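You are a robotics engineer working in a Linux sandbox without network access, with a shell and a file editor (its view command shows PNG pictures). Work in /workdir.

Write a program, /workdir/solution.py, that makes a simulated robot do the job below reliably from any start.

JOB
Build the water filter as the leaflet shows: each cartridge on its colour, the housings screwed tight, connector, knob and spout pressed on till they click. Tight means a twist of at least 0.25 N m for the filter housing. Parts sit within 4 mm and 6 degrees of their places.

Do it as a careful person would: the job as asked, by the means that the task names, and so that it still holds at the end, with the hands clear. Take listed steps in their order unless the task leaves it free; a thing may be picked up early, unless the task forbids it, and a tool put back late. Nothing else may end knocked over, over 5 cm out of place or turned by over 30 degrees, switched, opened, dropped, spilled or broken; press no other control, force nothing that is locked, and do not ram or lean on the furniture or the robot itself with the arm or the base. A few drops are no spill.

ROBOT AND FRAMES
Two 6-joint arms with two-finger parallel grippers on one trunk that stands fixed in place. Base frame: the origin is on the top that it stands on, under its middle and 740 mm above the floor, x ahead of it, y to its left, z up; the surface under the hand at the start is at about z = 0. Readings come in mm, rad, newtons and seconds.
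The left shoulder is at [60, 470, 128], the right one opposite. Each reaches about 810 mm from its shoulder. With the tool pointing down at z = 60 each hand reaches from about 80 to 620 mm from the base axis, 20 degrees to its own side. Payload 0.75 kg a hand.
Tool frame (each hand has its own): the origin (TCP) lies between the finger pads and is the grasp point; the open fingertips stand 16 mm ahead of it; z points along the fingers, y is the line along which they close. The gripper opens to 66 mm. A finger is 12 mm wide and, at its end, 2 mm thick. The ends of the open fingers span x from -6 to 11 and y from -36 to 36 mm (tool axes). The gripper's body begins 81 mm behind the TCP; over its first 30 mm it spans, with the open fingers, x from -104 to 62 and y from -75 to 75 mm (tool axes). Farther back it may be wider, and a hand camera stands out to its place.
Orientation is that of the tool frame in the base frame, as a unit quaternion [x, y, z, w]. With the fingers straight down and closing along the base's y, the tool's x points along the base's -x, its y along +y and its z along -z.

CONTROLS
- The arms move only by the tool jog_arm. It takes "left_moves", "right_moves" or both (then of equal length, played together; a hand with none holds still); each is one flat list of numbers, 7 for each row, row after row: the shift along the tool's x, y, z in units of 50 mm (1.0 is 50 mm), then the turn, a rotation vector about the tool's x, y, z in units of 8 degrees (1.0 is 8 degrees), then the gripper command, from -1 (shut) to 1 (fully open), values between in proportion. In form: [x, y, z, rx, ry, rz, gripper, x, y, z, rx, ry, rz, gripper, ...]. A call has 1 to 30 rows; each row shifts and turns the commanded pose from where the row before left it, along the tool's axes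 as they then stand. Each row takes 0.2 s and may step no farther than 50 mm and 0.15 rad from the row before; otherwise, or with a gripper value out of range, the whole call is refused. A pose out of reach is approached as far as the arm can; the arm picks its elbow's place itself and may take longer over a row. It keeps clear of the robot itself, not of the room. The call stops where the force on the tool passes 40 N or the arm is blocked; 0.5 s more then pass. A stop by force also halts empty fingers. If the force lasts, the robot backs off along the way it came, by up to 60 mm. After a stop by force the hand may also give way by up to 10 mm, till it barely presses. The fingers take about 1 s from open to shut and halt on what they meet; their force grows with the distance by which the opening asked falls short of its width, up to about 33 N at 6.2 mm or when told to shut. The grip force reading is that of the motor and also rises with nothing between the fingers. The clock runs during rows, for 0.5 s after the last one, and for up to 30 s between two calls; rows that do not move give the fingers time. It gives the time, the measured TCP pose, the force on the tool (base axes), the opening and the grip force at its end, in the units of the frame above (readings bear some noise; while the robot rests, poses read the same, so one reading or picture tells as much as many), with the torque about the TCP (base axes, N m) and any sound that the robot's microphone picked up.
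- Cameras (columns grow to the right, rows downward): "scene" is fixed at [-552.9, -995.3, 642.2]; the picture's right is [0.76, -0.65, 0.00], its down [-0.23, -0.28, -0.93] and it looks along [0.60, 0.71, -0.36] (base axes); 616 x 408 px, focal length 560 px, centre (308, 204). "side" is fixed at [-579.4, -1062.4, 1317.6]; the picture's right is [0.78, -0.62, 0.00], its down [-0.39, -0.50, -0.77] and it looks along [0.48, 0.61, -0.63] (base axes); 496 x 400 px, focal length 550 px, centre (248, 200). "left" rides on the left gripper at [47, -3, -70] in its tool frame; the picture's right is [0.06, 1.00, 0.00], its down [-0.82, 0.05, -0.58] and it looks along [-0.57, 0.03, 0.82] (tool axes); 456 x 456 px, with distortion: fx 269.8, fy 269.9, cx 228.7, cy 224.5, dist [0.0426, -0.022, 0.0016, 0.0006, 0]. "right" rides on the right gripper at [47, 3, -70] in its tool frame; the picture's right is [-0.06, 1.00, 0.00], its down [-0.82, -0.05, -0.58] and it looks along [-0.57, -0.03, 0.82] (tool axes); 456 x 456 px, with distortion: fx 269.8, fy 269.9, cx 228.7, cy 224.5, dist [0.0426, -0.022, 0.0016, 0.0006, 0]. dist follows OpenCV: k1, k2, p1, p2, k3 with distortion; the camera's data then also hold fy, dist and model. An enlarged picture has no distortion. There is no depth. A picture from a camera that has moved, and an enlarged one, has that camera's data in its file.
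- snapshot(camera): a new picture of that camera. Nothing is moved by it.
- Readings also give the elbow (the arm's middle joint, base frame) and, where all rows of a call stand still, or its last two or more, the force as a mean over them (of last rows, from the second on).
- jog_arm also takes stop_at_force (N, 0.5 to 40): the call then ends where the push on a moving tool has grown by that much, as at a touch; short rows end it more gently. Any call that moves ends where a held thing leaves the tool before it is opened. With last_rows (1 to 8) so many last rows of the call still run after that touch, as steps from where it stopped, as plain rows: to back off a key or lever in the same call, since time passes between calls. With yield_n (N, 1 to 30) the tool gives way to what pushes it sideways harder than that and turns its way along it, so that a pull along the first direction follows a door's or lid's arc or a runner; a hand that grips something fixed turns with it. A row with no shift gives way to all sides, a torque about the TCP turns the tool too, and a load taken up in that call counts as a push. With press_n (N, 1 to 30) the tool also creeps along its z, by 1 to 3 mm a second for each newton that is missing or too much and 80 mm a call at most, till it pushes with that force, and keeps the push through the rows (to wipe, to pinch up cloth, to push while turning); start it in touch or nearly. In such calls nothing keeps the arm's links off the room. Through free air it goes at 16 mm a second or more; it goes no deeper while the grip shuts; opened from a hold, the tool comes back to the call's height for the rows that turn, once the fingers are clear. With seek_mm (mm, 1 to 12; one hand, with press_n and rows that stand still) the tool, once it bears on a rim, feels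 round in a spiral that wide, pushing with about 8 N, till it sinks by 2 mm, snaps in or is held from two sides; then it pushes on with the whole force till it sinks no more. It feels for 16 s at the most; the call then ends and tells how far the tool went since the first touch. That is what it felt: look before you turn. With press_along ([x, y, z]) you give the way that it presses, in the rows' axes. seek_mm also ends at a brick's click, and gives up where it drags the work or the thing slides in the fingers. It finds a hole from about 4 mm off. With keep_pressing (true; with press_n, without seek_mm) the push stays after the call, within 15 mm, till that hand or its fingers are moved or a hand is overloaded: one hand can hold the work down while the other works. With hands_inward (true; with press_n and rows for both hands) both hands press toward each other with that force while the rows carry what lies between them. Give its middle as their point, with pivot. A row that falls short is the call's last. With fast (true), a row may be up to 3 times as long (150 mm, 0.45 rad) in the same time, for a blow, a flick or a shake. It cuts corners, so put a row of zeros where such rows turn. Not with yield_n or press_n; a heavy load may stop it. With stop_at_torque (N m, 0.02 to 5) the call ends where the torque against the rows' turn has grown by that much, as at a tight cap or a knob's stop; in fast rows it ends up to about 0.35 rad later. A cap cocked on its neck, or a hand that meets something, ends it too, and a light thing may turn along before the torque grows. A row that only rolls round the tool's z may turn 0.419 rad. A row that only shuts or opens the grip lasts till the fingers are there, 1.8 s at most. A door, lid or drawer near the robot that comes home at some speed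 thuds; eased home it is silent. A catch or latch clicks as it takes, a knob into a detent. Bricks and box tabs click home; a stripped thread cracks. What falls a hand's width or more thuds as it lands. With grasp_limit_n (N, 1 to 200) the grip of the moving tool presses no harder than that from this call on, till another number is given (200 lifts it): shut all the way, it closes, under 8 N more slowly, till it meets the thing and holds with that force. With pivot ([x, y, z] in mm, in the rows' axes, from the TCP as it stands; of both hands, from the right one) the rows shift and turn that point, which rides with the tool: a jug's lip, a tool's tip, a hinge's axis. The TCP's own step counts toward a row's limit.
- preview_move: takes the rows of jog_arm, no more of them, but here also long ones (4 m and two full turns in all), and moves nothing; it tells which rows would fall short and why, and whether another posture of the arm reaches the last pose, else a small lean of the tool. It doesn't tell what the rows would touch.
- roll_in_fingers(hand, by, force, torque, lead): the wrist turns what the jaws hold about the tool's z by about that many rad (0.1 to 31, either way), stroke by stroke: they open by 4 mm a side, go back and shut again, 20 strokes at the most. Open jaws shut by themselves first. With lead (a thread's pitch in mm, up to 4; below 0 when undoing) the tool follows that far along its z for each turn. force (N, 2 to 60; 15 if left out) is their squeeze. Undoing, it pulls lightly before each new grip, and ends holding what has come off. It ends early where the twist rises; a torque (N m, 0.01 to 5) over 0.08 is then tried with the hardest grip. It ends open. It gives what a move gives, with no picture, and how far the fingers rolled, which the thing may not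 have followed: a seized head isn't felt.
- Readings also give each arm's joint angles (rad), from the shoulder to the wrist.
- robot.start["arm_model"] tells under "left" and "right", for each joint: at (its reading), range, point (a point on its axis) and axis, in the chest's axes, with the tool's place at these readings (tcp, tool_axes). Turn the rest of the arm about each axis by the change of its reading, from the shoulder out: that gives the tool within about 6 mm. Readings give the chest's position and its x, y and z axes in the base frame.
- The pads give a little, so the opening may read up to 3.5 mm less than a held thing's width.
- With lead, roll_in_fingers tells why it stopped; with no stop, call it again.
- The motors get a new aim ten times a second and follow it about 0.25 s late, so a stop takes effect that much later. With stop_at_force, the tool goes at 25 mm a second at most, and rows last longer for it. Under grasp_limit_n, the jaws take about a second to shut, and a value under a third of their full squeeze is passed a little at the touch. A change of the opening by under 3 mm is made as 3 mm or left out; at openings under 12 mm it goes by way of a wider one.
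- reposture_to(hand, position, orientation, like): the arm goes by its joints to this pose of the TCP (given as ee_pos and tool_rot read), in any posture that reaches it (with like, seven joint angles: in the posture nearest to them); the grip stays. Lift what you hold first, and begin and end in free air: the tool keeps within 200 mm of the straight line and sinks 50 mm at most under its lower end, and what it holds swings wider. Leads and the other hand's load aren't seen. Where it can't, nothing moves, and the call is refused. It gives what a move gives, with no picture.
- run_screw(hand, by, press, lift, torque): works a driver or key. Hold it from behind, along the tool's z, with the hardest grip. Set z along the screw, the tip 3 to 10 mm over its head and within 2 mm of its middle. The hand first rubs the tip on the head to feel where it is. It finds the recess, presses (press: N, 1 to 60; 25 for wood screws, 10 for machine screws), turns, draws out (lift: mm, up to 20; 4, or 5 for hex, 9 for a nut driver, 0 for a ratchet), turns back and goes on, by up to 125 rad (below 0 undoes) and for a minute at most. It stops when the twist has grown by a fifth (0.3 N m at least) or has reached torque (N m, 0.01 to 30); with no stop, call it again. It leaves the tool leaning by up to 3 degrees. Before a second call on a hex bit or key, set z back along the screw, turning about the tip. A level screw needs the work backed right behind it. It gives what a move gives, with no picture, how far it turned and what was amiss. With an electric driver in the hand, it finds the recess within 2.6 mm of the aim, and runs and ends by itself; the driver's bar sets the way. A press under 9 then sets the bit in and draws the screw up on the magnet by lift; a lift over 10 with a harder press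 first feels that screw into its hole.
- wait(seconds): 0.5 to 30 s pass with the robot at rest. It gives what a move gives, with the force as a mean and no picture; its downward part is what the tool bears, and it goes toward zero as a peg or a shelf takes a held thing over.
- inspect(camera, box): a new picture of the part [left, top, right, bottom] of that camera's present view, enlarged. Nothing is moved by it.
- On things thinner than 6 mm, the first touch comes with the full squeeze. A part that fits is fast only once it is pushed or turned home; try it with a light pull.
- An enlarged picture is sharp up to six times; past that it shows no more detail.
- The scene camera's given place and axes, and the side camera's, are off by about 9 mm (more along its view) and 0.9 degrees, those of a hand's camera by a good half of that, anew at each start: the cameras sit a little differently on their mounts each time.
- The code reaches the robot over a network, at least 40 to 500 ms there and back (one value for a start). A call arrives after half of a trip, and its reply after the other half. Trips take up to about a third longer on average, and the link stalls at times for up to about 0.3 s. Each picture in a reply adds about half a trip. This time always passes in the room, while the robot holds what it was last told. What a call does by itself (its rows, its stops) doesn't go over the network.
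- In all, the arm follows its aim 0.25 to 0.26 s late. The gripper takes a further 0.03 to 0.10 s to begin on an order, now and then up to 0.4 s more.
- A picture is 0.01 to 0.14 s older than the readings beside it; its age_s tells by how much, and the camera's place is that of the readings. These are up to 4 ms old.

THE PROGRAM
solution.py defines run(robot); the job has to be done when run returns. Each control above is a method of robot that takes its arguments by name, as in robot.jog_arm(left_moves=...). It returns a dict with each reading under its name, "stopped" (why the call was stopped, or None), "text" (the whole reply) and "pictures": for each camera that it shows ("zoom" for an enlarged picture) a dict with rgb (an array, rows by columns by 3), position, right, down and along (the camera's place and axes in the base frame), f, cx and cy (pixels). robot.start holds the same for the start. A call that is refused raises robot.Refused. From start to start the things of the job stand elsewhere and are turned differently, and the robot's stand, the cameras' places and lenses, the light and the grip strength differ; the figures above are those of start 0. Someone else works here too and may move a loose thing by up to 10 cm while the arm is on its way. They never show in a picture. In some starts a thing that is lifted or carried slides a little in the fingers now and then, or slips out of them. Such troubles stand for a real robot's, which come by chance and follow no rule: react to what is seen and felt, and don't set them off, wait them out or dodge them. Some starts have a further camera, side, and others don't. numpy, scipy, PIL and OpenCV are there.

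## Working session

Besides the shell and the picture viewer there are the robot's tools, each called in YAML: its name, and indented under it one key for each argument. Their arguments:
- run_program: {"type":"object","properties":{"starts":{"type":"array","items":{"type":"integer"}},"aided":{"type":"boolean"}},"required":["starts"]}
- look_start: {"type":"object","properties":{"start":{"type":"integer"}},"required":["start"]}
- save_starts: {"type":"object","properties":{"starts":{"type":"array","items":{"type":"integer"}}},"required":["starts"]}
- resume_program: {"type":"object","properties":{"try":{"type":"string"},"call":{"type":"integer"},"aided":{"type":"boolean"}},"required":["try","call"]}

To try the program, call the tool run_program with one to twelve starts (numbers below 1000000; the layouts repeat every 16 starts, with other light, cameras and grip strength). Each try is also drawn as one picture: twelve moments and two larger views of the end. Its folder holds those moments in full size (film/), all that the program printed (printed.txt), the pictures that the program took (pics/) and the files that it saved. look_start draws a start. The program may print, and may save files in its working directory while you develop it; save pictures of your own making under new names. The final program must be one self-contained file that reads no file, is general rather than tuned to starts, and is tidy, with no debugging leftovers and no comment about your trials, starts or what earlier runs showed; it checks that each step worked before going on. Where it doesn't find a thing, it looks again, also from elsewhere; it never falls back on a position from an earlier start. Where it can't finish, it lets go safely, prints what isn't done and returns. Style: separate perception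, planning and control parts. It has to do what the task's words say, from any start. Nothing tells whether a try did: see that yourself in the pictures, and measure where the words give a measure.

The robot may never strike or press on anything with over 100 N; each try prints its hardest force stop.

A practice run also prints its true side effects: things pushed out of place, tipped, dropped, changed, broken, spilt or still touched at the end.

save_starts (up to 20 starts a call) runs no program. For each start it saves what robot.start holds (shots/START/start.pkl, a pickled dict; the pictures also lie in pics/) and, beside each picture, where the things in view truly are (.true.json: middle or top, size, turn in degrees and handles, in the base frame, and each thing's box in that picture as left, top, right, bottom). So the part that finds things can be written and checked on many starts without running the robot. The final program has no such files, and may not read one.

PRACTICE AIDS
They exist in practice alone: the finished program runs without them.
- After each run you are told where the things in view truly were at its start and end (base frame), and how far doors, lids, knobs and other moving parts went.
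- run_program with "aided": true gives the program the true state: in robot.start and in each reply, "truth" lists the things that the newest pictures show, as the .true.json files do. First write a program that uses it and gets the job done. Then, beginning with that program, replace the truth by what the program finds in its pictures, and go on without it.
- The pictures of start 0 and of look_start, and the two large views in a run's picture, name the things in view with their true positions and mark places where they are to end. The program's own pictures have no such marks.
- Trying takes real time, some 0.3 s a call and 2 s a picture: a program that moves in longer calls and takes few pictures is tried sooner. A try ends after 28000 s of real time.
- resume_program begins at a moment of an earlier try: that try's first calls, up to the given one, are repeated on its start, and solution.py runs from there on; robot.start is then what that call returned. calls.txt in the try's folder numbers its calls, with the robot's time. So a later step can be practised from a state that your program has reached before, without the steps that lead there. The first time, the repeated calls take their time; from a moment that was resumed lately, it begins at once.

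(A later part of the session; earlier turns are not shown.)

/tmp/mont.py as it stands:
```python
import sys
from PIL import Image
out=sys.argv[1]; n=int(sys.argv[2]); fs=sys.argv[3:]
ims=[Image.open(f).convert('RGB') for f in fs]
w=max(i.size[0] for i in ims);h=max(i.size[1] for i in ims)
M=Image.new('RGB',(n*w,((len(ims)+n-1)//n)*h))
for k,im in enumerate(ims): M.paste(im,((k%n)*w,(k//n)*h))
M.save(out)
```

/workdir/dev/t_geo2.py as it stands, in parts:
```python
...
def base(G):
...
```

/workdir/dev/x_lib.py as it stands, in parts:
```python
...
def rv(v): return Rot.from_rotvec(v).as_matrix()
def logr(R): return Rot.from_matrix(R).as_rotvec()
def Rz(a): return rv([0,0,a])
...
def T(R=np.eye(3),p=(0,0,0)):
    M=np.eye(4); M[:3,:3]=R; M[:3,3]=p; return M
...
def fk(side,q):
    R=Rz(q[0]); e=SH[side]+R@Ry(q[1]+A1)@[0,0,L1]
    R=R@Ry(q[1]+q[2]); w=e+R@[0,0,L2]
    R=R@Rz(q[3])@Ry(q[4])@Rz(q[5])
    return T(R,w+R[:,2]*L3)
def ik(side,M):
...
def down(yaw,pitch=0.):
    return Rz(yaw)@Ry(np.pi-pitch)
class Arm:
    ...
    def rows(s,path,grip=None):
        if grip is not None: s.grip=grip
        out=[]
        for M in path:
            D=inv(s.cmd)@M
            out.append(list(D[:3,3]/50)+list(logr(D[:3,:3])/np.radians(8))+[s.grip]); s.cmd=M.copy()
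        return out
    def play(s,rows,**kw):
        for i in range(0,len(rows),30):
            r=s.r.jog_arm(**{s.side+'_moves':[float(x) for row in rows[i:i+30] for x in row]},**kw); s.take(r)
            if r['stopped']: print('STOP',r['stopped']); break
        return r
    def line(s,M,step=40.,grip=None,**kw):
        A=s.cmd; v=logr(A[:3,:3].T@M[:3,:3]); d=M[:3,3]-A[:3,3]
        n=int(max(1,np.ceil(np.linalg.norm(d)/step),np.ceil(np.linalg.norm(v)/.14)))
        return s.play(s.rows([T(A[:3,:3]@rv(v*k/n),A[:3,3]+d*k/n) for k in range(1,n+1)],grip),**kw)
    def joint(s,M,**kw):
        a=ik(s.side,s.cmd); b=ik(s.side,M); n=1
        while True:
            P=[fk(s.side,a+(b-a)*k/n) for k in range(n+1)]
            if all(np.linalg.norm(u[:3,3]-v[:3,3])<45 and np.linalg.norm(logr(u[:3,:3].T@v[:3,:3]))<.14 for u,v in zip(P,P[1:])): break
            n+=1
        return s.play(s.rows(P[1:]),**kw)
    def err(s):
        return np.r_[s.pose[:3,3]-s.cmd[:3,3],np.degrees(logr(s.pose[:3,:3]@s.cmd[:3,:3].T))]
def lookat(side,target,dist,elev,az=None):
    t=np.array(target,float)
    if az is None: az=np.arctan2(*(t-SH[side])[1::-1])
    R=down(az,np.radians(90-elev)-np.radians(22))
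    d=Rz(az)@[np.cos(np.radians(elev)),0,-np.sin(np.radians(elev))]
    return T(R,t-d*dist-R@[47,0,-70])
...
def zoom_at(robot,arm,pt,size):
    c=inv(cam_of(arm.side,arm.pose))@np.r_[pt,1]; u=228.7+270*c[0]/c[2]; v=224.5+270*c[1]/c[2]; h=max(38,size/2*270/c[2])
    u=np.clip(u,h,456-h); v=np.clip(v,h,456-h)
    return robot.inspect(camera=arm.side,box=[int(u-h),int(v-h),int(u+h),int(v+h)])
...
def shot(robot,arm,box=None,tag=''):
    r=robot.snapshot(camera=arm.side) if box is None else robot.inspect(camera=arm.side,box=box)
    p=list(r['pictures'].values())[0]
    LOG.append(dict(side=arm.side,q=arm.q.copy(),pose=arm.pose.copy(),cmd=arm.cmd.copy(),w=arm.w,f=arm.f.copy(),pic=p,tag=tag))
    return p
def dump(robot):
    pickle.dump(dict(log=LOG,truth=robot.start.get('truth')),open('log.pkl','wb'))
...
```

View /tmp/m.png

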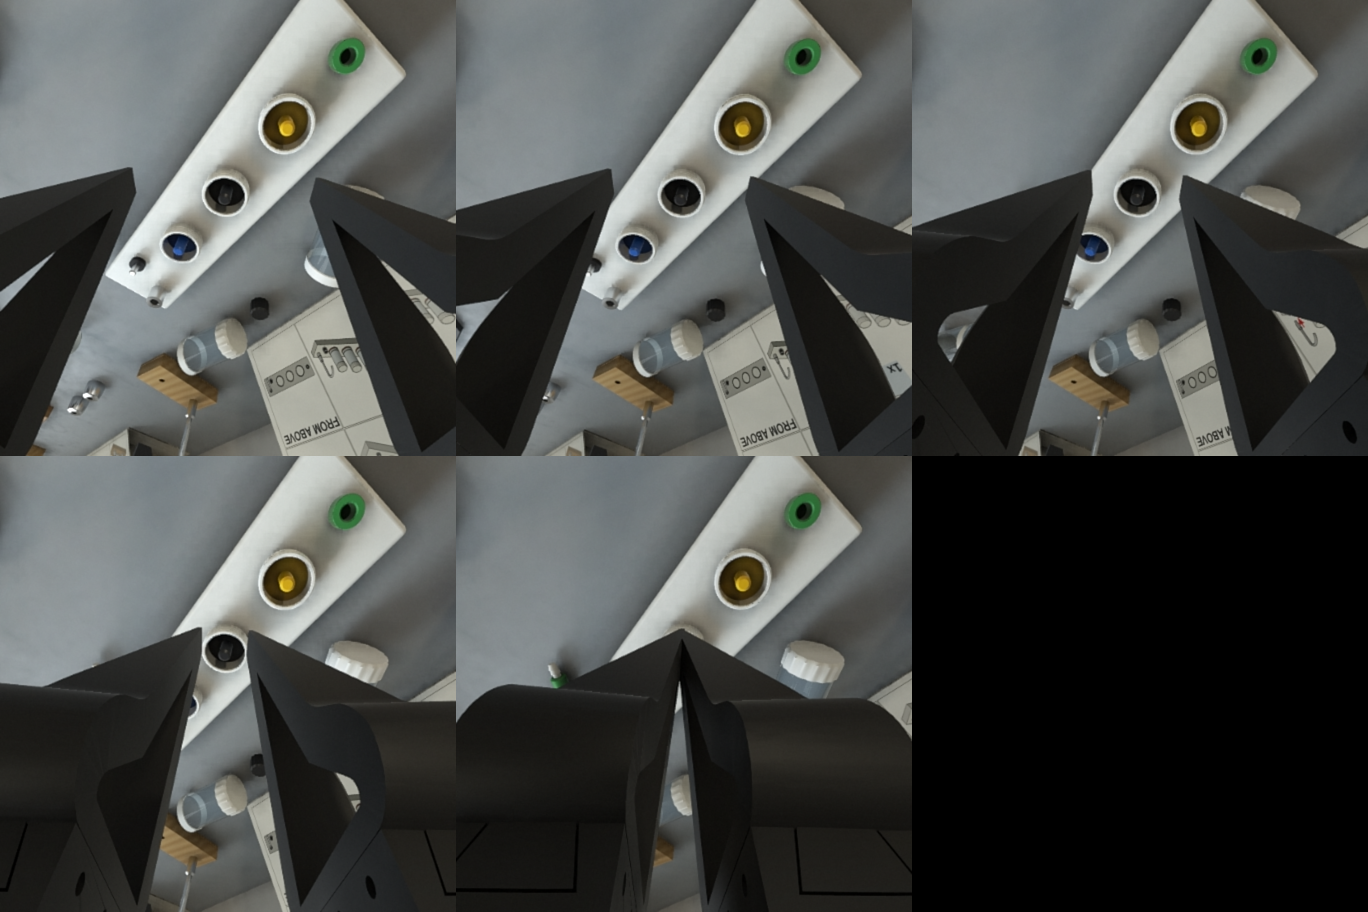

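```bash
cd /workdir/dev; python3 - <<'E'
exec(open('x_lib.py').read())
np.set_printoptions(precision=1,suppress=True,linewidth=200,floatmode='fixed')
D=pickle.load(open(f'../runs/008_start8/fr.pkl','rb'))
def J(q):
    M=fk('left',q); return np.array([np.r_[(fk('left',q+1e-5*e)[:3,3]-M[:3,3])/1e3,logr(fk('left',q+1e-5*e)[:3,:3]@M[:3,:3].T)]/1e-5 for e in np.eye(6)]).T
X=[];Y=[]
for i,(tag,a,q,b,m,f,tq,t) in enumerate(D):
    A,Q,B,M=[fk('left',x) for x in(a,q,b,m)]
    tau=J(m).T@np.r_[f,tq]; X.append(q-m);Y.append(tau)
    if i<32: print(tag[:4].ljust(4),Q[:3,3]-A[:3,3],'lag',Q[:3,3]-M[:3,3],1e3*logr(Q[:3,:3]@M[:3,:3].T),'qlag',np.round(1e3*(q-m)),'tau',tau*10)
X=np.array(X);Y=np.array(Y)
for j in range(6): print(j,np.polyfit(X[:,j],Y[:,j],1)*10,np.corrcoef(X[:,j],Y[:,j])[0,1])
E
```

```text
big  [  0.6  -6.3 -14.7] lag [ 1.8  0.0 -4.3] [14.0  3.0  0.4] qlag [-3.0 14.0 -0.0 10.0 -3.0 -5.0] tau [-0.3 -9.1 -9.5 -0.3  1.1  0.1]
stil [0.0 0.0 0.0] lag [ 1.8  0.0 -4.3] [14.0  3.0  0.4] qlag [-3.0 14.0 -0.0 10.0 -3.0 -5.0] tau [ 1.1 -6.6 -8.5  0.3  0.2 -0.0]
on   [-0.1 -0.2 -1.2] lag [ 1.6  0.2 -4.3] [16.2  2.6  1.1] qlag [-4.0 14.0 -0.0 12.0 -2.0 -7.0] tau [  1.6  -8.4 -13.3   1.0  -1.8   0.2]
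on   [-0.1 -0.2 -1.2] lag [ 1.7 -0.1 -4.0] [16.6  4.8  0.3] qlag [-4.0 16.0 -3.0 11.0  1.0 -6.0] tau [  1.8 -10.9 -12.6   0.5   0.3  -0.2]
on   [-0.1 -0.2 -1.2] lag [ 1.4 -0.4 -4.6] [14.9  5.9 -0.5] qlag [-4.0 16.0 -1.0  9.0 -1.0 -5.0] tau [  0.6  -7.5 -10.3   0.1  -0.6   0.1]
back [0.2 0.3 1.8] lag [ 1.6  0.8 -2.5] [11.5  6.1  2.2] qlag [ 1.0 12.0 -4.0  6.0  4.0 -2.0] tau [ 0.2 -6.2 -3.1 -0.3  1.8 -0.1]
back [0.2 0.3 1.8] lag [ 1.4  0.6 -0.6] [7.4 5.4 0.8] qlag [ 2.0  9.0 -7.0  3.0  7.0  1.0] tau [-1.3 -1.5 -0.5  0.1 -1.5  0.0]
back [0.2 0.3 1.8] lag [ 2.5 -1.3  1.2] [-2.5 -3.6  0.0] qlag [  1.0   6.0 -10.0  -0.0   0.0   1.0] tau [ 1.1  5.1 12.8  0.2  3.5 -0.5]
back [0.2 0.4 1.8] lag [ 2.1 -0.4  2.2] [-3.3 -3.1  2.3] qlag [  3.0   3.0 -10.0  -1.0   3.0   1.0] tau [-0.4  3.6  8.8  0.3  1.7  0.2]
back [0.1 0.4 1.8] lag [ 1.7 -1.0  4.0] [-0.1 -9.0  1.4] qlag [ -3.0  -0.0 -13.0   5.0   6.0  -5.0] tau [ 0.2  6.5  8.8  0.4  2.2 -0.2]
back [0.1 0.4 1.8] lag [ 1.4 -0.4  4.4] [-3.6 -9.0  3.9] qlag [  0.0  -3.0 -11.0   2.0   5.0  -4.0] tau [-1.6 11.7 12.6 -0.1 -0.8  0.1]
back [0.1 0.4 1.8] lag [ 1.5 -1.3  5.3] [ -4.7 -10.7   3.9] qlag [ -2.0  -3.0 -14.0   2.0   6.0  -6.0] tau [-1.7  9.0 -2.7 -0.4 -6.4 -0.2]
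back [0.1 0.4 1.8] lag [ 2.0 -0.6  6.5] [ -6.0 -11.0   4.1] qlag [  1.0  -4.0 -17.0   1.0   9.0  -3.0] tau [-2.2  8.3  2.5 -0.0 -4.8  0.3]
back [0.1 0.4 1.8] lag [ 1.8 -0.7  5.7] [ -3.8 -14.8   2.4] qlag [ -2.0  -5.0 -13.0   5.0   4.0  -5.0] tau [-4.6 11.3  5.6 -2.2 -5.1 -0.2]
back [0.1 0.4 1.9] lag [ 1.7 -0.9  6.0] [ -2.1 -15.9   3.2] qlag [ -4.0  -5.0 -14.0   7.0   5.0  -8.0] tau [ 0.8 12.0  8.0  1.4 -4.1  0.1]
big  [ 0.4  7.7 -0.3] lag [ 2.3 -2.3 -0.8] [4.7 3.2 9.6] qlag [ -4.0  14.0 -12.0   2.0   3.0 -14.0] tau [-1.8  1.5 16.3 -0.1  8.1  0.1]
stil [-0.0  0.0  0.0] lag [ 2.3 -2.3 -0.8] [4.7 3.2 9.6] qlag [ -4.0  14.0 -12.0   2.0   3.0 -14.0] tau [-4.1  3.6 15.7 -1.3  6.0  0.3]
on   [ 0.3  0.1 -0.0] lag [ 2.3 -1.9 -0.8] [ 5.2  4.1 10.6] qlag [ -3.0  14.0 -12.0   2.0   4.0 -14.0] tau [-3.1  2.5 18.5 -0.9  8.9 -0.2]
on   [ 0.3  0.1 -0.0] lag [ 2.6 -1.4 -0.2] [7.6 2.6 5.1] qlag [ -3.0  14.0 -14.0   5.0   6.0  -9.0] tau [-2.3  1.4 15.8 -0.3  9.1 -0.0]
on   [ 0.3  0.1 -0.0] lag [ 2.5 -1.8 -0.5] [6.5 4.5 7.4] qlag [ -3.0  15.0 -14.0   3.0   6.0 -11.0] tau [-2.2 -0.8 10.2 -0.8  7.2 -0.0]
back [-0.5 -0.1  0.0] lag [ 2.0 -1.9 -0.5] [ 7.2  0.3 -1.8] qlag [ -6.0  12.0 -11.0   6.0   3.0  -5.0] tau [ 1.3  6.0 18.4  1.7  7.7  0.0]
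back [-0.5 -0.1  0.0] lag [ 1.5 -1.3 -0.4] [ 9.2 -2.1 -6.1] qlag [-7.0  9.0 -8.0  9.0  2.0 -2.0] tau [ 4.1 -1.8 -4.9  1.8 -0.1 -0.2]
back [-0.5 -0.1  0.0] lag [ 1.4 -0.9 -0.4] [ 10.1  -6.3 -10.3] qlag [-8.0  6.0 -5.0 12.0 -1.0  1.0] tau [ 3.4  1.8  2.2  1.4  1.2 -0.0]
back [-0.5 -0.1  0.0] lag [-0.7 -0.9  0.3] [11.1 -0.9 -6.4] qlag [-10.0   3.0  -4.0  10.0   6.0  -5.0] tau [  1.8  -3.2 -17.5   0.1  -7.8   0.1]
back [-0.5 -0.1  0.0] lag [-0.9 -0.5  0.4] [ 12.0  -5.1 -10.6] qlag [-11.0  -0.0  -1.0  13.0   3.0  -2.0] tau [ -0.3  -5.2 -16.3  -1.6  -7.3  -0.4]
back [-0.5 -0.1  0.0] lag [-0.4 -0.7  2.8] [ 9.3 -8.0 -4.6] qlag [-10.0  -2.0  -7.0  12.0   7.0  -7.0] tau [  1.5   2.6 -16.5  -0.7 -10.6  -0.4]
back [-0.5 -0.1  0.0] lag [-0.2  0.2  2.9] [ 5.9 -9.7 -3.3] qlag [-6.0 -5.0 -4.0 10.0  4.0 -4.0] tau [  4.0   3.1 -12.0   1.4  -9.3   0.1]
back [-0.5 -0.1  0.0] lag [-1.0  0.3  3.0] [ 3.6 -9.6 -6.0] qlag [-6.0 -8.0 -1.0  8.0  3.0 -1.0] tau [  3.3  -1.1 -17.5   0.6  -8.9  -0.3]
back [-0.5 -0.1  0.0] lag [-0.8  0.7  3.3] [ 2.1 -9.9 -6.9] qlag [-4.0 -9.0 -1.0  7.0  3.0  2.0] tau [ -0.1   0.8 -21.3  -0.7 -12.3   0.0]
back [-0.5 -0.1  0.0] lag [-1.5  0.2  2.7] [  4.4  -7.9 -11.0] qlag [-7.0 -8.0 -0.0  8.0  4.0  3.0] tau [  1.1  -1.2 -21.2   0.0 -11.3  -0.2]
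big  [-10.4 -20.1  -0.3] lag [ 0.7 -2.7  1.4] [ 7.0  1.1 -4.0] qlag [ -9.0  10.0 -15.0   5.0  10.0  -6.0] tau [ 0.2  5.9 20.3  1.4  7.8 -0.2]
stil [-0.0  0.0  0.0] lag [ 1.0 -2.9  1.4] [ 5.9 -0.6 -3.9] qlag [ -9.0  10.0 -15.0   5.0   8.0  -6.0] tau [-0.1  3.8 20.2  1.0  9.3 -0.0]
0 [-133.4   -0.1] -0.2632495538857768
1 [-176.1    1.8] -0.2676811998997648
2 [-1587.4   -14.0] -0.8326885921077856
3 [-62.2   0.4] -0.2085647961256259
4 [-290.1   -0.4] -0.15230381766333112
5 [-9.3 -0.1] -0.17151072359375294
```

```bash
cd /workdir/dev && cat >> x_lib.py <<'E'
DQ={'left':np.radians([2.4,-.2,.1,-6.7,.6,0]),'right':np.radians([.2,-.1,.2,.3,-1,-3.1])}
def to_read(side,M): return fk(side,ik(side,M)-DQ[side])
def true(a): return fk(a.side,ik(a.side,a.pose)+DQ[a.side])
def goto(a,M,joint=False,**kw):
    return (a.joint if joint else a.line)(to_read(a.side,M),**kw)
def settle(a,M,tip=(0,0,0),tol=.5,n=10):
    tip=np.r_[tip,1]; log=[]
    for k in range(n):
        C=true(a); e=(M@tip-C@tip)[:3]; w=logr(M[:3,:3]@C[:3,:3].T); log.append(np.round(e,1).tolist()+[round(np.degrees(np.linalg.norm(w)),1)])
        if np.hypot(e[0],e[1])<tol and abs(e[2])<1.5 and np.linalg.norm(w)<.015: break
        if np.linalg.norm(w)<.006: w*=0
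        p=(a.cmd@tip)[:3]; R=rv(.7*w)@a.cmd[:3,:3]
        a.line(T(R,p+e-R@tip[:3]))
    print('settle',len(log),log if len(log)<3 else [log[0],log[-1]])
def shift(a,d,**kw): return a.line(T(a.cmd[:3,:3],a.cmd[:3,3]+d),**kw)
def tell(a,tag,r=None):
    r=r or a.last; extra=[l for l in r['text'].split('\n') if not l.startswith(('left_','right_','chest','t:','left joints','right joints'))]
    print(tag,'pos',np.round(true(a)[:3,3],1),'lag',np.round(a.err()[:3],1),'f',a.f,'w',a.w,a.gf,extra)
def grip(a,g,**kw):
    return a.play(a.rows([a.cmd],g),**kw)
def where(robot,name,near):
    r=robot.snapshot(camera='side'); t=[t for t in r['truth'] if name in t['name']]
    if t: t=min(t,key=lambda t:np.linalg.norm(np.array(t['centre'][:2])-near[:2])); print('   TRUTH',t['name'],t['centre'],t['yaw'],t['tilt'],t['foot_top_z'])
    else: print('   TRUTH none')
E
cat > e5.py <<'E'
def run(robot):
    L=Arm(robot,'left'); R=Arm(robot,'right')
    goto(R,lookat('right',(295,110,45),200,30),True)
    for ring,y,F in (((184,354),155,3),((274,350),70,8)):
        M=T(down(np.radians(-3)),[*ring,28]); goto(L,T(p=[0,0,100])@M,True,grip=1)
        goto(L,T(p=[0,0,20])@M); settle(L,T(p=[0,0,20])@M); shift(L,[0,0,-20],step=7); settle(L,M,tol=1); tell(L,'down'); shot(robot,L)
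        grip(L,-1,grasp_limit_n=F); tell(L,'shut'); shift(L,[0,0,90]); tell(L,'up'); shot(robot,L)
        P=T(down(-1.),[295,y,49+9+3+6]); goto(L,T(p=[0,0,50])@P,True); goto(L,P); settle(L,P); shot(robot,L); zoom_at(robot,R,(295,y,45),110)
        for k in range(7):
            shift(L,[0,0,-3]); tell(L,'lower')
        zoom_at(robot,R,(295,y,45),110)
        grip(L,1); shift(L,[0,0,80]); shot(robot,L); where(robot,'ring',[295,y])
    M=T(down(0),[458,473,80]); goto(L,T(p=[0,0,100])@M,True,grip=1); goto(L,M); settle(L,M,tol=1); shot(robot,L)
    grip(L,-1,grasp_limit_n=200); tell(L,'shut'); shift(L,[0,0,120]); shot(robot,L)
    P=T(down(-1.),[295,155,80+62]); goto(L,T(p=[0,0,50])@P,True); goto(L,P); settle(L,P,(0,0,80)); shot(robot,L); zoom_at(robot,R,(295,155,85),150)
    for k in range(12):
        shift(L,[0,0,-3]); tell(L,'lower')
    grip(L,1); shift(L,[0,0,80]); shot(robot,L); where(robot,'sediment',[295,155]); zoom_at(robot,R,(295,155,85),150)
    dump(robot)
E
cat x_lib.py e5.py > ../solution.py; cat > /tmp/lastrun <<'E'
#!/bin/bash
ls -d /workdir/runs/* | sort | tail -1
E
chmod +x /tmp/lastrun
```

```text
(no output)
```

run_program:
  starts: [3]
  aided: true

```text
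start 3: the program crashed; ended at 93 s after 90 calls; force stops 0; side effects: none; picture: runs/009_start3/film.png
truly, at the start (base frame, mm): filter base middle [295.0, 50.0, 29.0], turned -90.0 degrees; sealing ring middle [184.0, 354.0, 17.0], turned -93.0 degrees; sediment cartridge middle [458.0, 473.0, 48.0], turned 139.0 degrees; sealing ring middle [274.0, 350.0, 17.0], turned -93.0 degrees; carbon cartridge middle [131.0, 250.0, 48.0], turned 101.0 degrees; sealing ring middle [364.0, 345.0, 17.0], turned -93.0 degrees; mineral cartridge middle [446.0, 275.0, 48.0], turned 49.0 degrees; filter housing middle [233.0, -371.0, 28.0], turned -117.0 degrees; filter housing middle [446.0, -166.0, 28.0], turned 78.0 degrees; filter housing middle [430.0, 106.0, 28.0], turned 121.0 degrees; hose connector middle [209.0, -84.0, 10.0], turned 137.0 degrees; flow knob middle [457.0, -64.0, 11.0], turned -126.0 degrees; filter spout middle [504.0, -369.0, 85.0], turned -41.0 degrees; ribbed board middle [274.0, 350.0, 7.0], turned -93.0 degrees; filter leaflet middle [609.0, 50.0, 133.0], turned -90.0 degrees; spout holder middle [483.0, -333.0, 13.0], turned -101.0 degrees
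truly, at the end (base frame, mm): filter base middle [290.0, 51.0, 29.0], turned -88.0 degrees; sealing ring middle [302.0, 158.0, 48.0], turned -133.0 degrees; sediment cartridge middle [458.0, 473.0, 48.0], turned 139.0 degrees; sealing ring middle [307.0, 95.0, 49.0], turned -159.0 degrees; carbon cartridge middle [131.0, 250.0, 48.0], turned 101.0 degrees; sealing ring middle [364.0, 350.0, 17.0], turned -94.0 degrees; mineral cartridge middle [446.0, 275.0, 48.0], turned 49.0 degrees; filter housing middle [233.0, -371.0, 28.0], turned -117.0 degrees; filter housing middle [446.0, -166.0, 28.0], turned 78.0 degrees; filter housing middle [430.0, 106.0, 28.0], turned 121.0 degrees; hose connector middle [209.0, -84.0, 10.0], turned 137.0 degrees; flow knob middle [457.0, -64.0, 11.0], turned -126.0 degrees; filter spout middle [504.0, -369.0, 85.0], turned -41.0 degrees; ribbed board middle [274.0, 356.0, 7.0], turned -94.0 degrees; filter leaflet middle [609.0, 50.0, 133.0], turned -90.0 degrees; spout holder middle [483.0, -333.0, 13.0], turned -101.0 degrees
g [19.9  8.8 10.7] f [ 7.3  4.4 12.3] w 57.6 3.8 []
lower pos [306.5 158.4  63. ] lag [20.7  7.3 12.1] f [ 7.9  3.9 13. ] w 57.6 3.7 []
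lower pos [307.2 157.4  61.5] lag [21.4  6.2 13.7] f [ 6.6  2.5 16.9] w 57.3 3.4 []
lower pos [307.3 157.3  61.3] lag [21.4  6.  16.5] f [ 6.8  5.2 23.6] w 57.3 2.8 []
   TRUTH sealing ring [302.0, 158.0, 48.0] -133.0 24 [29.0, 68.0]
settle 10 [[0.2, 3.1, -4.2, np.float64(0.5)], [-0.3, 0.4, 0.5, np.float64(0.2)]]
settle 2 [[-0.8, -0.2, -2.9, np.float64(1.1)], [0.4, -0.9, 1.2, np.float64(0.4)]]
down pos [273.6 350.9  26.8] lag [-0.2 -1.9  2.8] f [-0.7 -0.2  2. ] w 66.0 0.1 []
shut pos [273.1 350.7  26.3] lag [-0.7 -2.1  2.3] f [0.  0.  0.7] w 30.6 5.9 []
up pos [267.7 349.  107.8] lag [-3.9  0.3 -6. ] f [-0.3  0.  -3.5] w 30.6 5.7 []
settle 10 [[-7.5, -19.1, -47.9, np.float64(3.8)], [-7.1, -19.6, -45.7, np.float64(3.8)]]
lower pos [302.1  89.4 112.3] lag [ 81.1 214.1 514.9] f [ 0.5 -1.6  2.5] w 30.6 5.3 []
lower pos [302.1  89.5 112.1] lag [ 81.1 214.2 517.7] f [ 1.4 -2.5  2.3] w 30.6 5.2 ['left hand out of reach, approached as far as the arm can: row 1 (row 1: the arm would meet the other arm; short by 3.0 mm and 0.0 rad)']
lower pos [302.   89.6 111.9] lag [ 81.  214.3 520.5] f [ 1.1 -1.4  2.4] w 30.6 5.4 []
lower pos [302.1  89.8 111.6] lag [ 81.1 214.5 523.2] f [ 1. -1.  2.] w 30.6 4.8 []
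lower pos [302.3  89.7 110.4] lag [ 81.3 214.4 525. ] f [ 1.4 -1.8  2.7] w 30.6 5.8 []
lower pos [302.5  89.4 108.5] lag [ 81.5 214.  526.1] f [ 0.9 -0.9  2.9] w 30.6 6.2 []
lower pos [302.4  89.  104.5] lag [ 81.3 213.6 525.1] f [-0.1 -0.4  3.4] w 30.6 5.4 []
   TRUTH sealing ring [307.0, 95.0, 49.0] -159.0 25 [29.0, 68.0]
Traceback (most recent call last):
  File "solution.py", line 126, in run
    M=T(down(0),[458,473,80]); goto(L,T(p=[0,0,100])@M,True,grip=1); goto(L,M); settle(L,M,tol=1); shot(robot,L)
                               ~~~~^^^^^^^^^^^^^^^^^^^^^^^^^^^^^^^^
  File "solution.py", line 94, in goto
    return (a.joint if joint else a.line)(to_read(a.side,M),**kw)
           ~~~~~~~~~~~~~~~~~~~~~~~~~~~~~~^^^^^^^^^^^^^^^^^^^^^^^^
  File "solution.py", line 59, in joint
    P=[fk(s.side,a+(b-a)*k/n) for k in range(n+1)]
                    ~^~
TypeError: unsupported operand type(s) for -: 'float' and 'NoneType'
```

```bash
cd $(/tmp/lastrun); cat printed.txt; python3 /tmp/mont.py /tmp/m.png 5 $(ls pics/*.png | grep -v -e 000_ -e side)
```

```text
settle 10 [[-1.4, 3.8, -3.8, np.float64(1.0)], [-0.3, 1.3, -0.8, np.float64(0.1)]]
settle 3 [[-3.5, 0.8, -2.9, np.float64(1.1)], [0.3, 0.3, 0.6, np.float64(0.3)]]
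down pos [183.7 353.7  27.4] lag [ 1.4 -2.1  2.1] f [ 0.  -1.1  2.5] w 66.0 0.1 []
shut pos [182.8 354.2  26.2] lag [ 0.5 -1.5  0.8] f [ 1.7 -1.6 -0.1] w 34.8 2.2 []
up pos [176.3 352.8 111.4] lag [-2.7  1.  -3.9] f [ 0.1  1.2 -3.6] w 34.8 2.8 []
settle 10 [[-1.1, 1.5, -5.3, np.float64(0.6)], [-10.5, -5.5, 1.0, np.float64(1.8)]]
lower pos [305.5 160.3  65.9] lag [20.2  9.5  3.1] f [11.4  0.   6.3] w 57.6 3.7 []
lower pos [305.5 160.4  65.8] lag [20.1  9.5  6. ] f [10.3  0.5  9.2] w 57.6 3.4 []
lower pos [305.5 160.1  65.2] lag [20.   9.1  8.4] f [10.   3.3 11.2] w 57.6 3.5 []
lower pos [305.5 159.8  64.6] lag [19.9  8.8 10.7] f [ 7.3  4.4 12.3] w 57.6 3.8 []
lower pos [306.5 158.4  63. ] lag [20.7  7.3 12.1] f [ 7.9  3.9 13. ] w 57.6 3.7 []
lower pos [307.2 157.4  61.5] lag [21.4  6.2 13.7] f [ 6.6  2.5 16.9] w 57.3 3.4 []
lower pos [307.3 157.3  61.3] lag [21.4  6.  16.5] f [ 6.8  5.2 23.6] w 57.3 2.8 []
   TRUTH sealing ring [302.0, 158.0, 48.0] -133.0 24 [29.0, 68.0]
settle 10 [[0.2, 3.1, -4.2, np.float64(0.5)], [-0.3, 0.4, 0.5, np.float64(0.2)]]
settle 2 [[-0.8, -0.2, -2.9, np.float64(1.1)], [0.4, -0.9, 1.2, np.float64(0.4)]]
down pos [273.6 350.9  26.8] lag [-0.2 -1.9  2.8] f [-0.7 -0.2  2. ] w 66.0 0.1 []
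shut pos [273.1 350.7  26.3] lag [-0.7 -2.1  2.3] f [0.  0.  0.7] w 30.6 5.9 []
up pos [267.7 349.  107.8] lag [-3.9  0.3 -6. ] f [-0.3  0.  -3.5] w 30.6 5.7 []
settle 10 [[-7.5, -19.1, -47.9, np.float64(3.8)], [-7.1, -19.6, -45.7, np.float64(3.8)]]
lower pos [302.1  89.4 112.3] lag [ 81.1 214.1 514.9] f [ 0.5 -1.6  2.5] w 30.6 5.3 []
lower pos [302.1  89.5 112.1] lag [ 81.1 214.2 517.7] f [ 1.4 -2.5  2.3] w 30.6 5.2 ['left hand out of reach, approached as far as the arm can: row 1 (row 1: the arm would meet the other arm; short by 3.0 mm and 0.0 rad)']
lower pos [302.   89.6 111.9] lag [ 81.  214.3 520.5] f [ 1.1 -1.4  2.4] w 30.6 5.4 []
lower pos [302.1  89.8 111.6] lag [ 81.1 214.5 523.2] f [ 1. -1.  2.] w 30.6 4.8 []
lower pos [302.3  89.7 110.4] lag [ 81.3 214.4 525. ] f [ 1.4 -1.8  2.7] w 30.6 5.8 []
lower pos [302.5  89.4 108.5] lag [ 81.5 214.  526.1] f [ 0.9 -0.9  2.9] w 30.6 6.2 []
lower pos [302.4  89.  104.5] lag [ 81.3 213.6 525.1] f [-0.1 -0.4  3.4] w 30.6 5.4 []
   TRUTH sealing ring [307.0, 95.0, 49.0] -159.0 25 [29.0, 68.0]
Traceback (most recent call last):
  File "solution.py", line 126, in run
    M=T(down(0),[458,473,80]); goto(L,T(p=[0,0,100])@M,True,grip=1); goto(L,M); settle(L,M,tol=1); shot(robot,L)
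                               ~~~~^^^^^^^^^^^^^^^^^^^^^^^^^^^^^^^^
  File "solution.py", line 94, in goto
    return (a.joint if joint else a.line)(to_read(a.side,M),**kw)
           ~~~~~~~~~~~~~~~~~~~~~~~~~~~~~~^^^^^^^^^^^^^^^^^^^^^^^^
  File "solution.py", line 59, in joint
    P=[fk(s.side,a+(b-a)*k/n) for k in range(n+1)]
                    ~^~
TypeError: unsupported operand type(s) for -: 'float' and 'NoneType'
```

View /tmp/m.png

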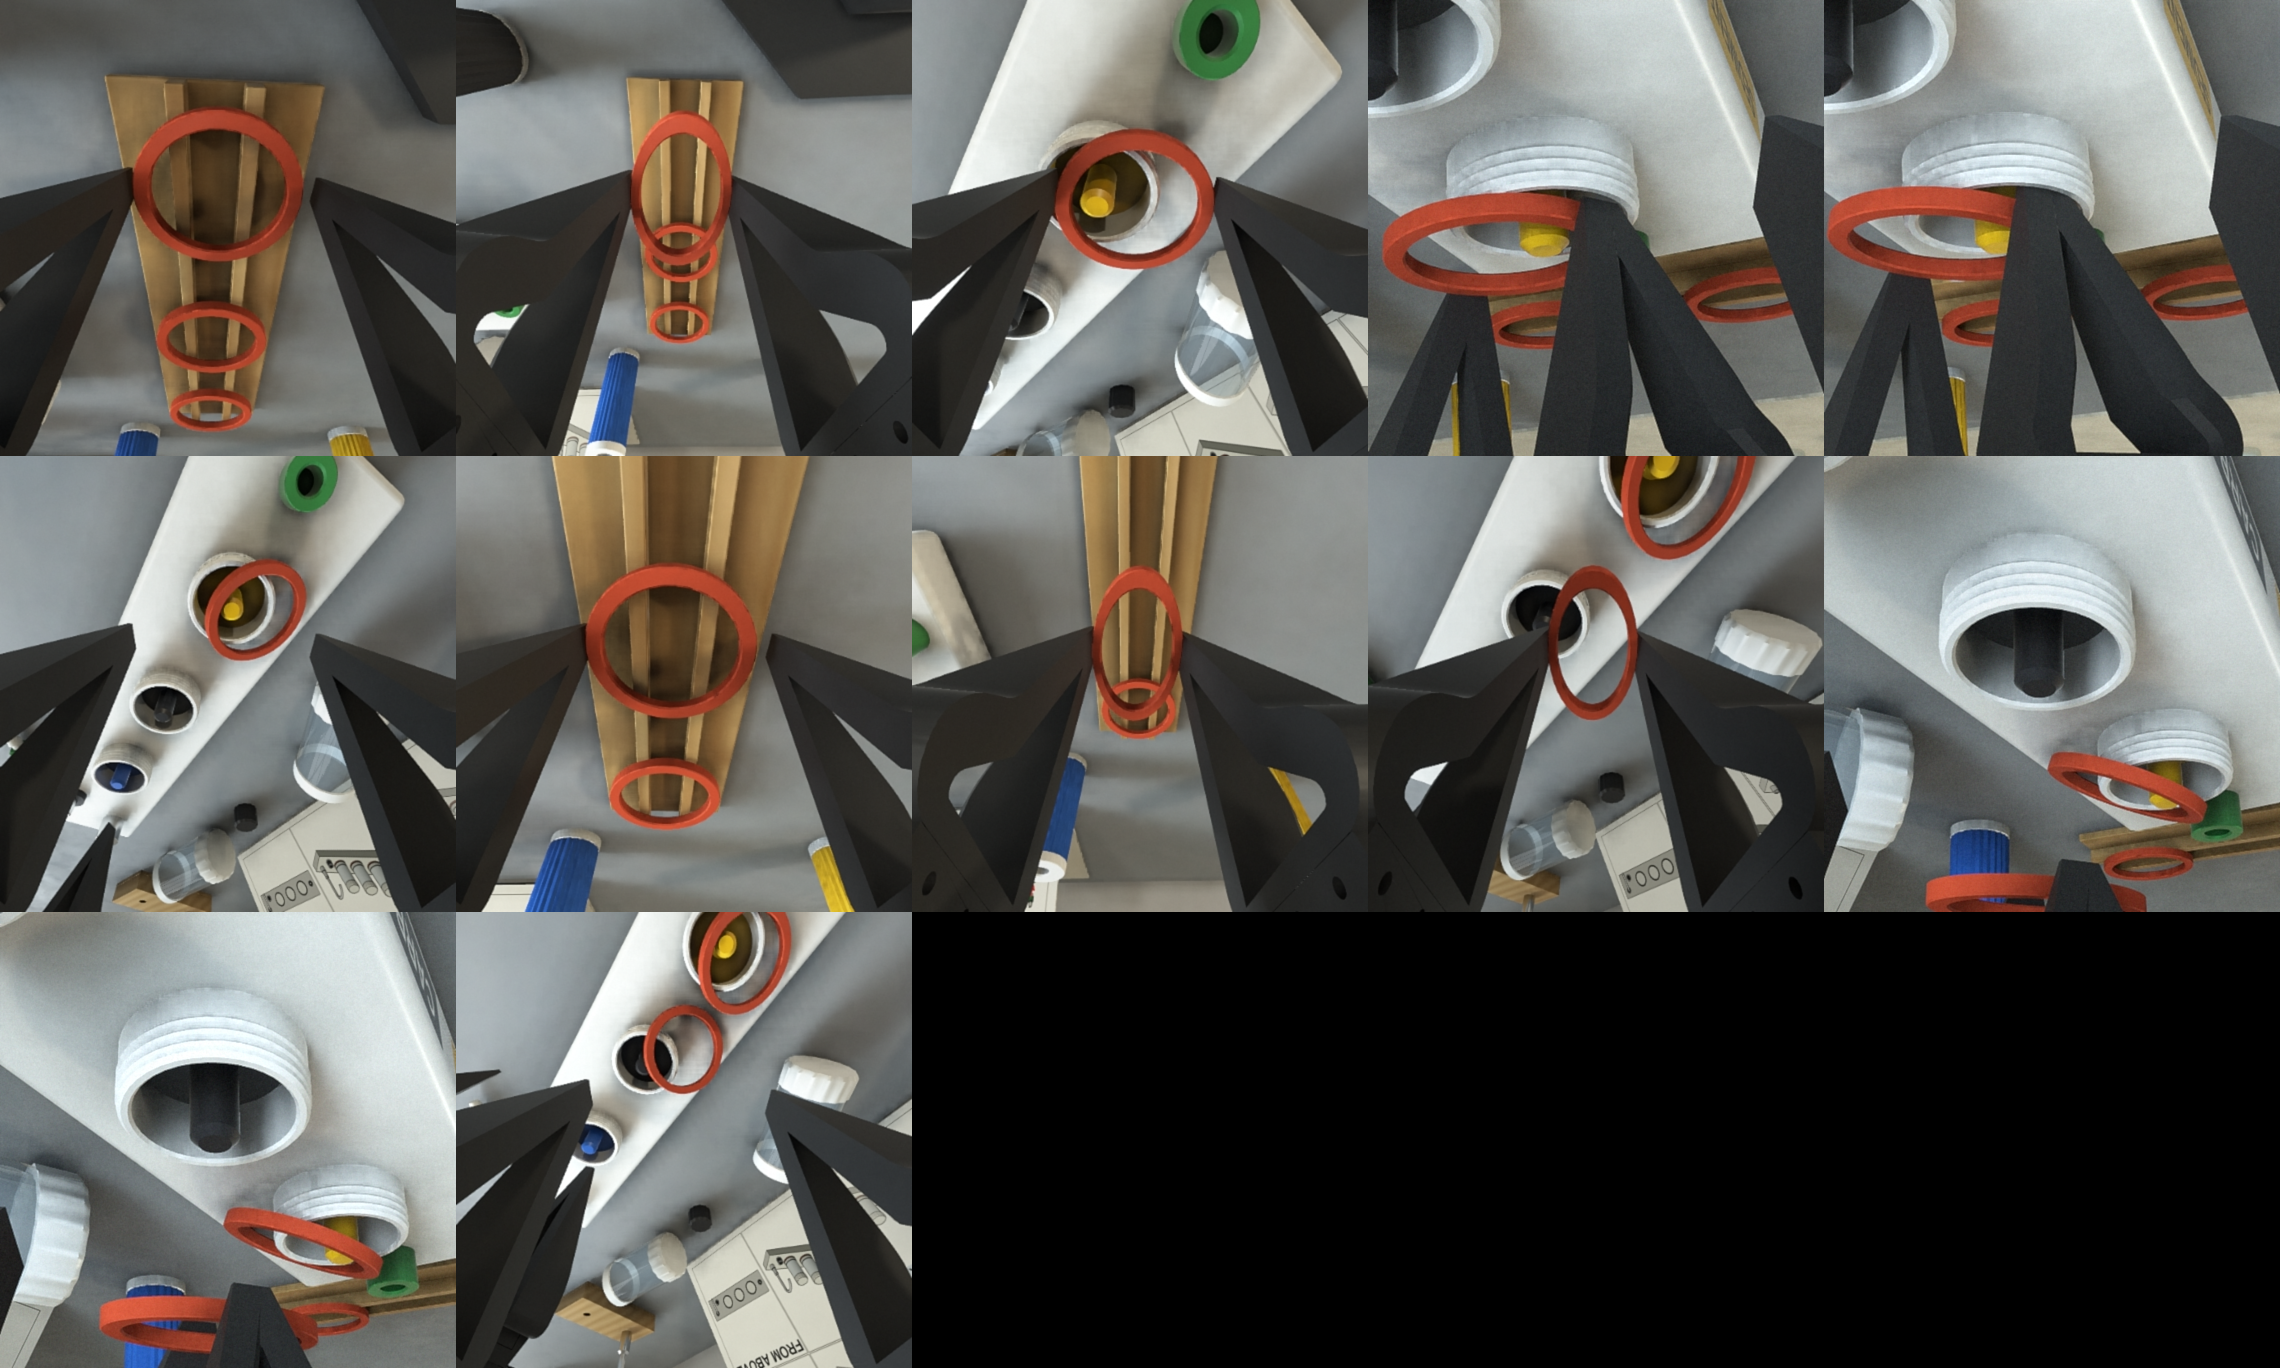

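```bash
cd /workdir/dev && cat > e6.py <<'E'
def run(robot):
    A=Arm(robot,'left'); rng=np.random.default_rng(1)
    def er(M): return M[:3,3]-A.pose[:3,3]
    def rel(e,M):
        a=np.arctan2(M[1,3]-470,M[0,3]-60); return np.round(Rz(-a)@e,1).tolist()
    for k in range(4):
        M=T(down(rng.uniform(-1,0),rng.uniform(0,.5)),[rng.uniform(250,400),rng.uniform(200,400),170])
        A.joint(T(p=[0,0,60])@M); A.line(M); log=[]
        for i in range(7):
            e=er(M); log.append(rel(e,M)); shift(A,e)
        print('I  ',log)
        A.joint(T(p=[0,0,60])@M); A.line(T(p=[0,0,14])@M); log=[]
        for i in range(7):
            e=er(M); log.append(rel(e,M)); shift(A,[e[0],e[1],-2])
        print('D  ',log)
        off=np.zeros(3); log=[]
        for i in range(5):
            P=T(p=off)@M
            A.play(A.rows([T(p=d)@P for d in([0,8,25],[0,8,25],[0,0,20],[0,0,13],[0,0,8],[0,0,4],[0,0,0])])); e=er(M); log.append(rel(e,M)); off+=e
        print('ILC',log)
        off=np.zeros(3); log=[]
        for i in range(5):
            P=T(p=off)@M; q=ik('left',P); b=np.array([5,14,16,8,8,6])*1e-3
            A.play(A.rows([fk('left',q+s*b) for s in(1.3,-1.1,.9,-.7,.5,-.3,0)])); e=er(M); log.append(rel(e,M)); off+=e
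        print('DIT',log)
E
cat x_lib.py e6.py > ../solution.py
```

```text
(no output)
```

run_program:
  starts: [8]

```text
start 8: the program ran to its end; ended at 159 s after 112 calls; force stops 0; side effects: none; picture: runs/010_start8/film.png
truly, at the start (base frame, mm): filter base middle [275.0, -35.0, 29.0], turned -90.0 degrees; sealing ring middle [315.0, 235.0, 17.0], turned -92.0 degrees; sediment cartridge middle [369.0, 24.0, 48.0], turned -137.0 degrees; sealing ring middle [404.0, 232.0, 17.0], turned -92.0 degrees; carbon cartridge middle [334.0, 339.0, 48.0], turned -42.0 degrees; sealing ring middle [494.0, 230.0, 17.0], turned -92.0 degrees; mineral cartridge middle [462.0, 37.0, 48.0], turned 52.0 degrees; filter housing middle [230.0, -432.0, 28.0], turned 90.0 degrees; filter housing middle [431.0, -211.0, 28.0], turned 156.0 degrees; filter housing middle [428.0, -73.0, 28.0], turned 154.0 degrees; hose connector middle [186.0, -201.0, 10.0], turned -97.0 degrees; flow knob middle [123.0, -238.0, 11.0], turned -83.0 degrees; filter spout middle [478.0, -480.0, 85.0], turned -57.0 degrees; ribbed board middle [404.0, 232.0, 7.0], turned -92.0 degrees; filter leaflet middle [613.0, -38.0, 133.0], turned -91.0 degrees; spout holder middle [468.0, -440.0, 13.0], turned -116.0 degrees
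truly, at the end (base frame, mm): filter base middle [275.0, -35.0, 29.0], turned -90.0 degrees; sealing ring middle [315.0, 235.0, 17.0], turned -92.0 degrees; sediment cartridge middle [369.0, 24.0, 48.0], turned -137.0 degrees; sealing ring middle [404.0, 232.0, 17.0], turned -92.0 degrees; carbon cartridge middle [334.0, 339.0, 48.0], turned -42.0 degrees; sealing ring middle [494.0, 230.0, 17.0], turned -92.0 degrees; mineral cartridge middle [462.0, 37.0, 48.0], turned 52.0 degrees; filter housing middle [230.0, -432.0, 28.0], turned 90.0 degrees; filter housing middle [431.0, -211.0, 28.0], turned 156.0 degrees; filter housing middle [428.0, -73.0, 28.0], turned 154.0 degrees; hose connector middle [186.0, -201.0, 10.0], turned -97.0 degrees; flow knob middle [123.0, -238.0, 11.0], turned -83.0 degrees; filter spout middle [478.0, -480.0, 85.0], turned -57.0 degrees; ribbed board middle [404.0, 232.0, 7.0], turned -92.0 degrees; filter leaflet middle [613.0, -38.0, 133.0], turned -91.0 degrees; spout holder middle [468.0, -440.0, 13.0], turned -116.0 degrees
I   [[3.4, -2.0, -3.1], [-0.8, 0.4, 1.6], [-0.5, 1.3, 1.9], [0.7, 1.3, 2.6], [0.5, 0.1, 0.9], [-1.0, -0.4, -0.8], [-0.4, -0.6, -0.9]]
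D   [[-0.4, -1.6, -15.7], [-0.2, 0.4, -13.3], [0.4, 0.6, -10.5], [0.5, 0.4, -8.8], [0.8, 0.5, -7.0], [0.5, -0.0, -6.7], [-0.1, -0.4, -4.8]]
ILC [[0.5, -1.1, -1.8], [0.7, 2.2, -0.8], [-0.6, -1.8, 1.3], [-0.1, 2.0, -0.4], [-0.3, -0.1, -0.9]]
DIT [[1.3, -0.3, -0.1], [0.7, 1.4, 2.2], [-1.3, -0.6, -1.3], [0.5, 0.3, 1.8], [0.1, 1.3, -1.2]]
I   [[0.7, 0.6, -4.0], [-0.4, 0.7, 1.2], [-0.1, 0.7, 1.7], [1.2, 0.6, 1.6], [1.4, -1.0, -0.1], [0.4, -0.9, -1.0], [0.0, -0.9, -0.6]]
D   [[-0.4, -0.6, -18.0], [-0.2, 0.1, -15.8], [-0.0, 0.5, -15.2], [-0.1, 0.9, -12.5], [0.2, 1.0, -10.4], [0.3, 0.6, -8.9], [0.1, -1.2, -6.4]]
ILC [[0.6, 0.7, -5.1], [-0.2, 0.1, 0.5], [-0.5, -0.8, -0.3], [0.4, -0.0, -1.1], [-0.2, 0.9, 0.1]]
DIT [[0.9, 0.9, 2.6], [0.5, 1.5, -1.9], [-0.2, -2.3, -0.1], [-0.9, -0.4, -1.4], [0.1, 1.9, 1.9]]
I   [[0.6, 2.2, -5.0], [-0.4, 0.5, -0.1], [-0.3, 0.4, 0.2], [0.3, -0.8, 1.3], [0.3, -0.8, 1.5], [0.4, -0.9, 1.5], [1.0, -0.6, 1.1]]
D   [[-1.7, 0.8, -16.4], [0.2, 0.7, -11.7], [0.7, 0.4, -9.5], [0.6, -0.6, -7.9], [0.1, -0.7, -7.9], [0.4, -0.7, -5.7], [0.2, -0.4, -4.7]]
ILC [[0.2, -0.3, -7.4], [-0.3, 1.4, 1.8], [0.1, -0.7, 1.5], [1.2, 0.3, -1.8], [-0.7, 0.7, 0.0]]
DIT [[1.1, 1.2, 0.6], [1.3, 0.4, 0.9], [0.4, -1.2, -0.1], [0.5, 2.7, 0.5], [-2.2, -1.7, -1.8]]
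I   [[1.6, 2.3, -5.7], [1.2, 0.7, 0.8], [0.6, -0.5, 2.6], [1.0, -0.5, 2.8], [0.2, -0.5, -0.1], [0.1, -0.5, -0.3], [-0.2, -0.5, 0.2]]
D   [[2.2, 0.5, -19.4], [0.1, 0.5, -16.6], [-0.0, 1.0, -14.4], [-0.3, -0.3, -12.4], [-0.2, -0.5, -11.4], [0.2, -0.3, -8.6], [-0.1, -0.4, -7.9]]
ILC [[1.4, 1.2, -4.4], [0.3, -0.1, -0.3], [-0.5, -0.0, -0.2], [0.0, 0.1, -0.2], [0.2, 0.5, 0.9]]
DIT [[2.9, 0.8, 0.0], [-1.2, 0.4, -2.3], [1.3, -0.4, 3.7], [-0.5, -0.2, -0.8], [-1.1, 0.6, -0.8]]
```

```bash
cd /workdir/dev && cat >> x_lib.py <<'E'
def descend(a,M,tip,h0,h1,step=2.5,free=0,verbose=True):
    """M final pose; go from h0 above to h1 above"""
    tip=np.r_[tip,1]; goto(a,T(p=[0,0,h0+12])@M); base=(a.cmd@tip)[:3].copy(); log=[]
    for k in range(40):
        C=true(a); e=(M@tip-C@tip)[:3]; h=-e[2]; w=logr(M[:3,:3]@C[:3,:3].T); p=(a.cmd@tip)[:3]
        log.append('(%.1f %.1f h%.1f fz%.0f fxy%.0f)'%(e[0],e[1],h,a.f[2],np.hypot(*a.f[:2])))
        if h<h1 or a.f[2]>14 or a.last['stopped']: break
        d=np.r_[.7*e[:2]*(h>free),-step if h<h0+3 else -5]
        if free<h<free+5 and np.hypot(*e[:2])>.9: d[2]=0
        p=p+d; p[:2]=base[:2]+np.clip(p[:2]-base[:2],-6,6)
        R=rv(.5*w*(np.linalg.norm(w)>.008)*(h>free))@a.cmd[:3,:3]
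        a.line(T(R,p-R@tip[:3]))
        if 'sound' in a.last['text'] or 'click' in a.last['text']: tell(a,'SOUND')
    print('descend',' '.join(log if verbose else log[-1:]))
def opening(w): return w/33-1
E
cat > e5.py <<'E'
def run(robot):
    L=Arm(robot,'left'); R=Arm(robot,'right')
    goto(R,T(down(0),[300,-400,250]),True)
    for ring,y,W in (((184,354),155,55),((274,350),70,52),((364,345),-15,48)):
        M=T(down(np.radians(-3)),[*ring,28]); goto(L,T(p=[0,0,100])@M,True,grip=1)
        descend(L,M,(0,0,11),15,1,4,8,False)
        grip(L,opening(W)); tell(L,'shut'); shift(L,[0,0,90]); tell(L,'up')
        P=T(down(-1.),[295,y,32+2.5+11.5]); goto(L,T(p=[0,0,50])@P,True); shot(robot,L); descend(L,P,(0,0,11),24,6,free=16); shot(robot,L); tell(L,'low')
        grip(L,1); shift(L,[0,0,80]); shot(robot,L); where(robot,'ring',[295,y])
    for c,y in(((458,473),155),((131,250),70),((446,275),-15)):
        M=T(down(-.5),[*c,88]); goto(L,T(p=[0,0,100])@M,True,grip=1); descend(L,M,(0,0,0),15,1,5,8,False)
        grip(L,-1); tell(L,'shut'); shift(L,[0,0,130])
        P=T(down(-1.,0),[295,y,88+33]); goto(L,T(p=[0,0,35])@P,True); shot(robot,L); descend(L,P,(0,0,88),30,-3,free=24)
        grip(L,1); shift(L,[0,0,40]); shot(robot,L); where(robot,'cartr',[295,y])
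    dump(robot)
E
cat x_lib.py e5.py > ../solution.py
```

```text
(no output)
```

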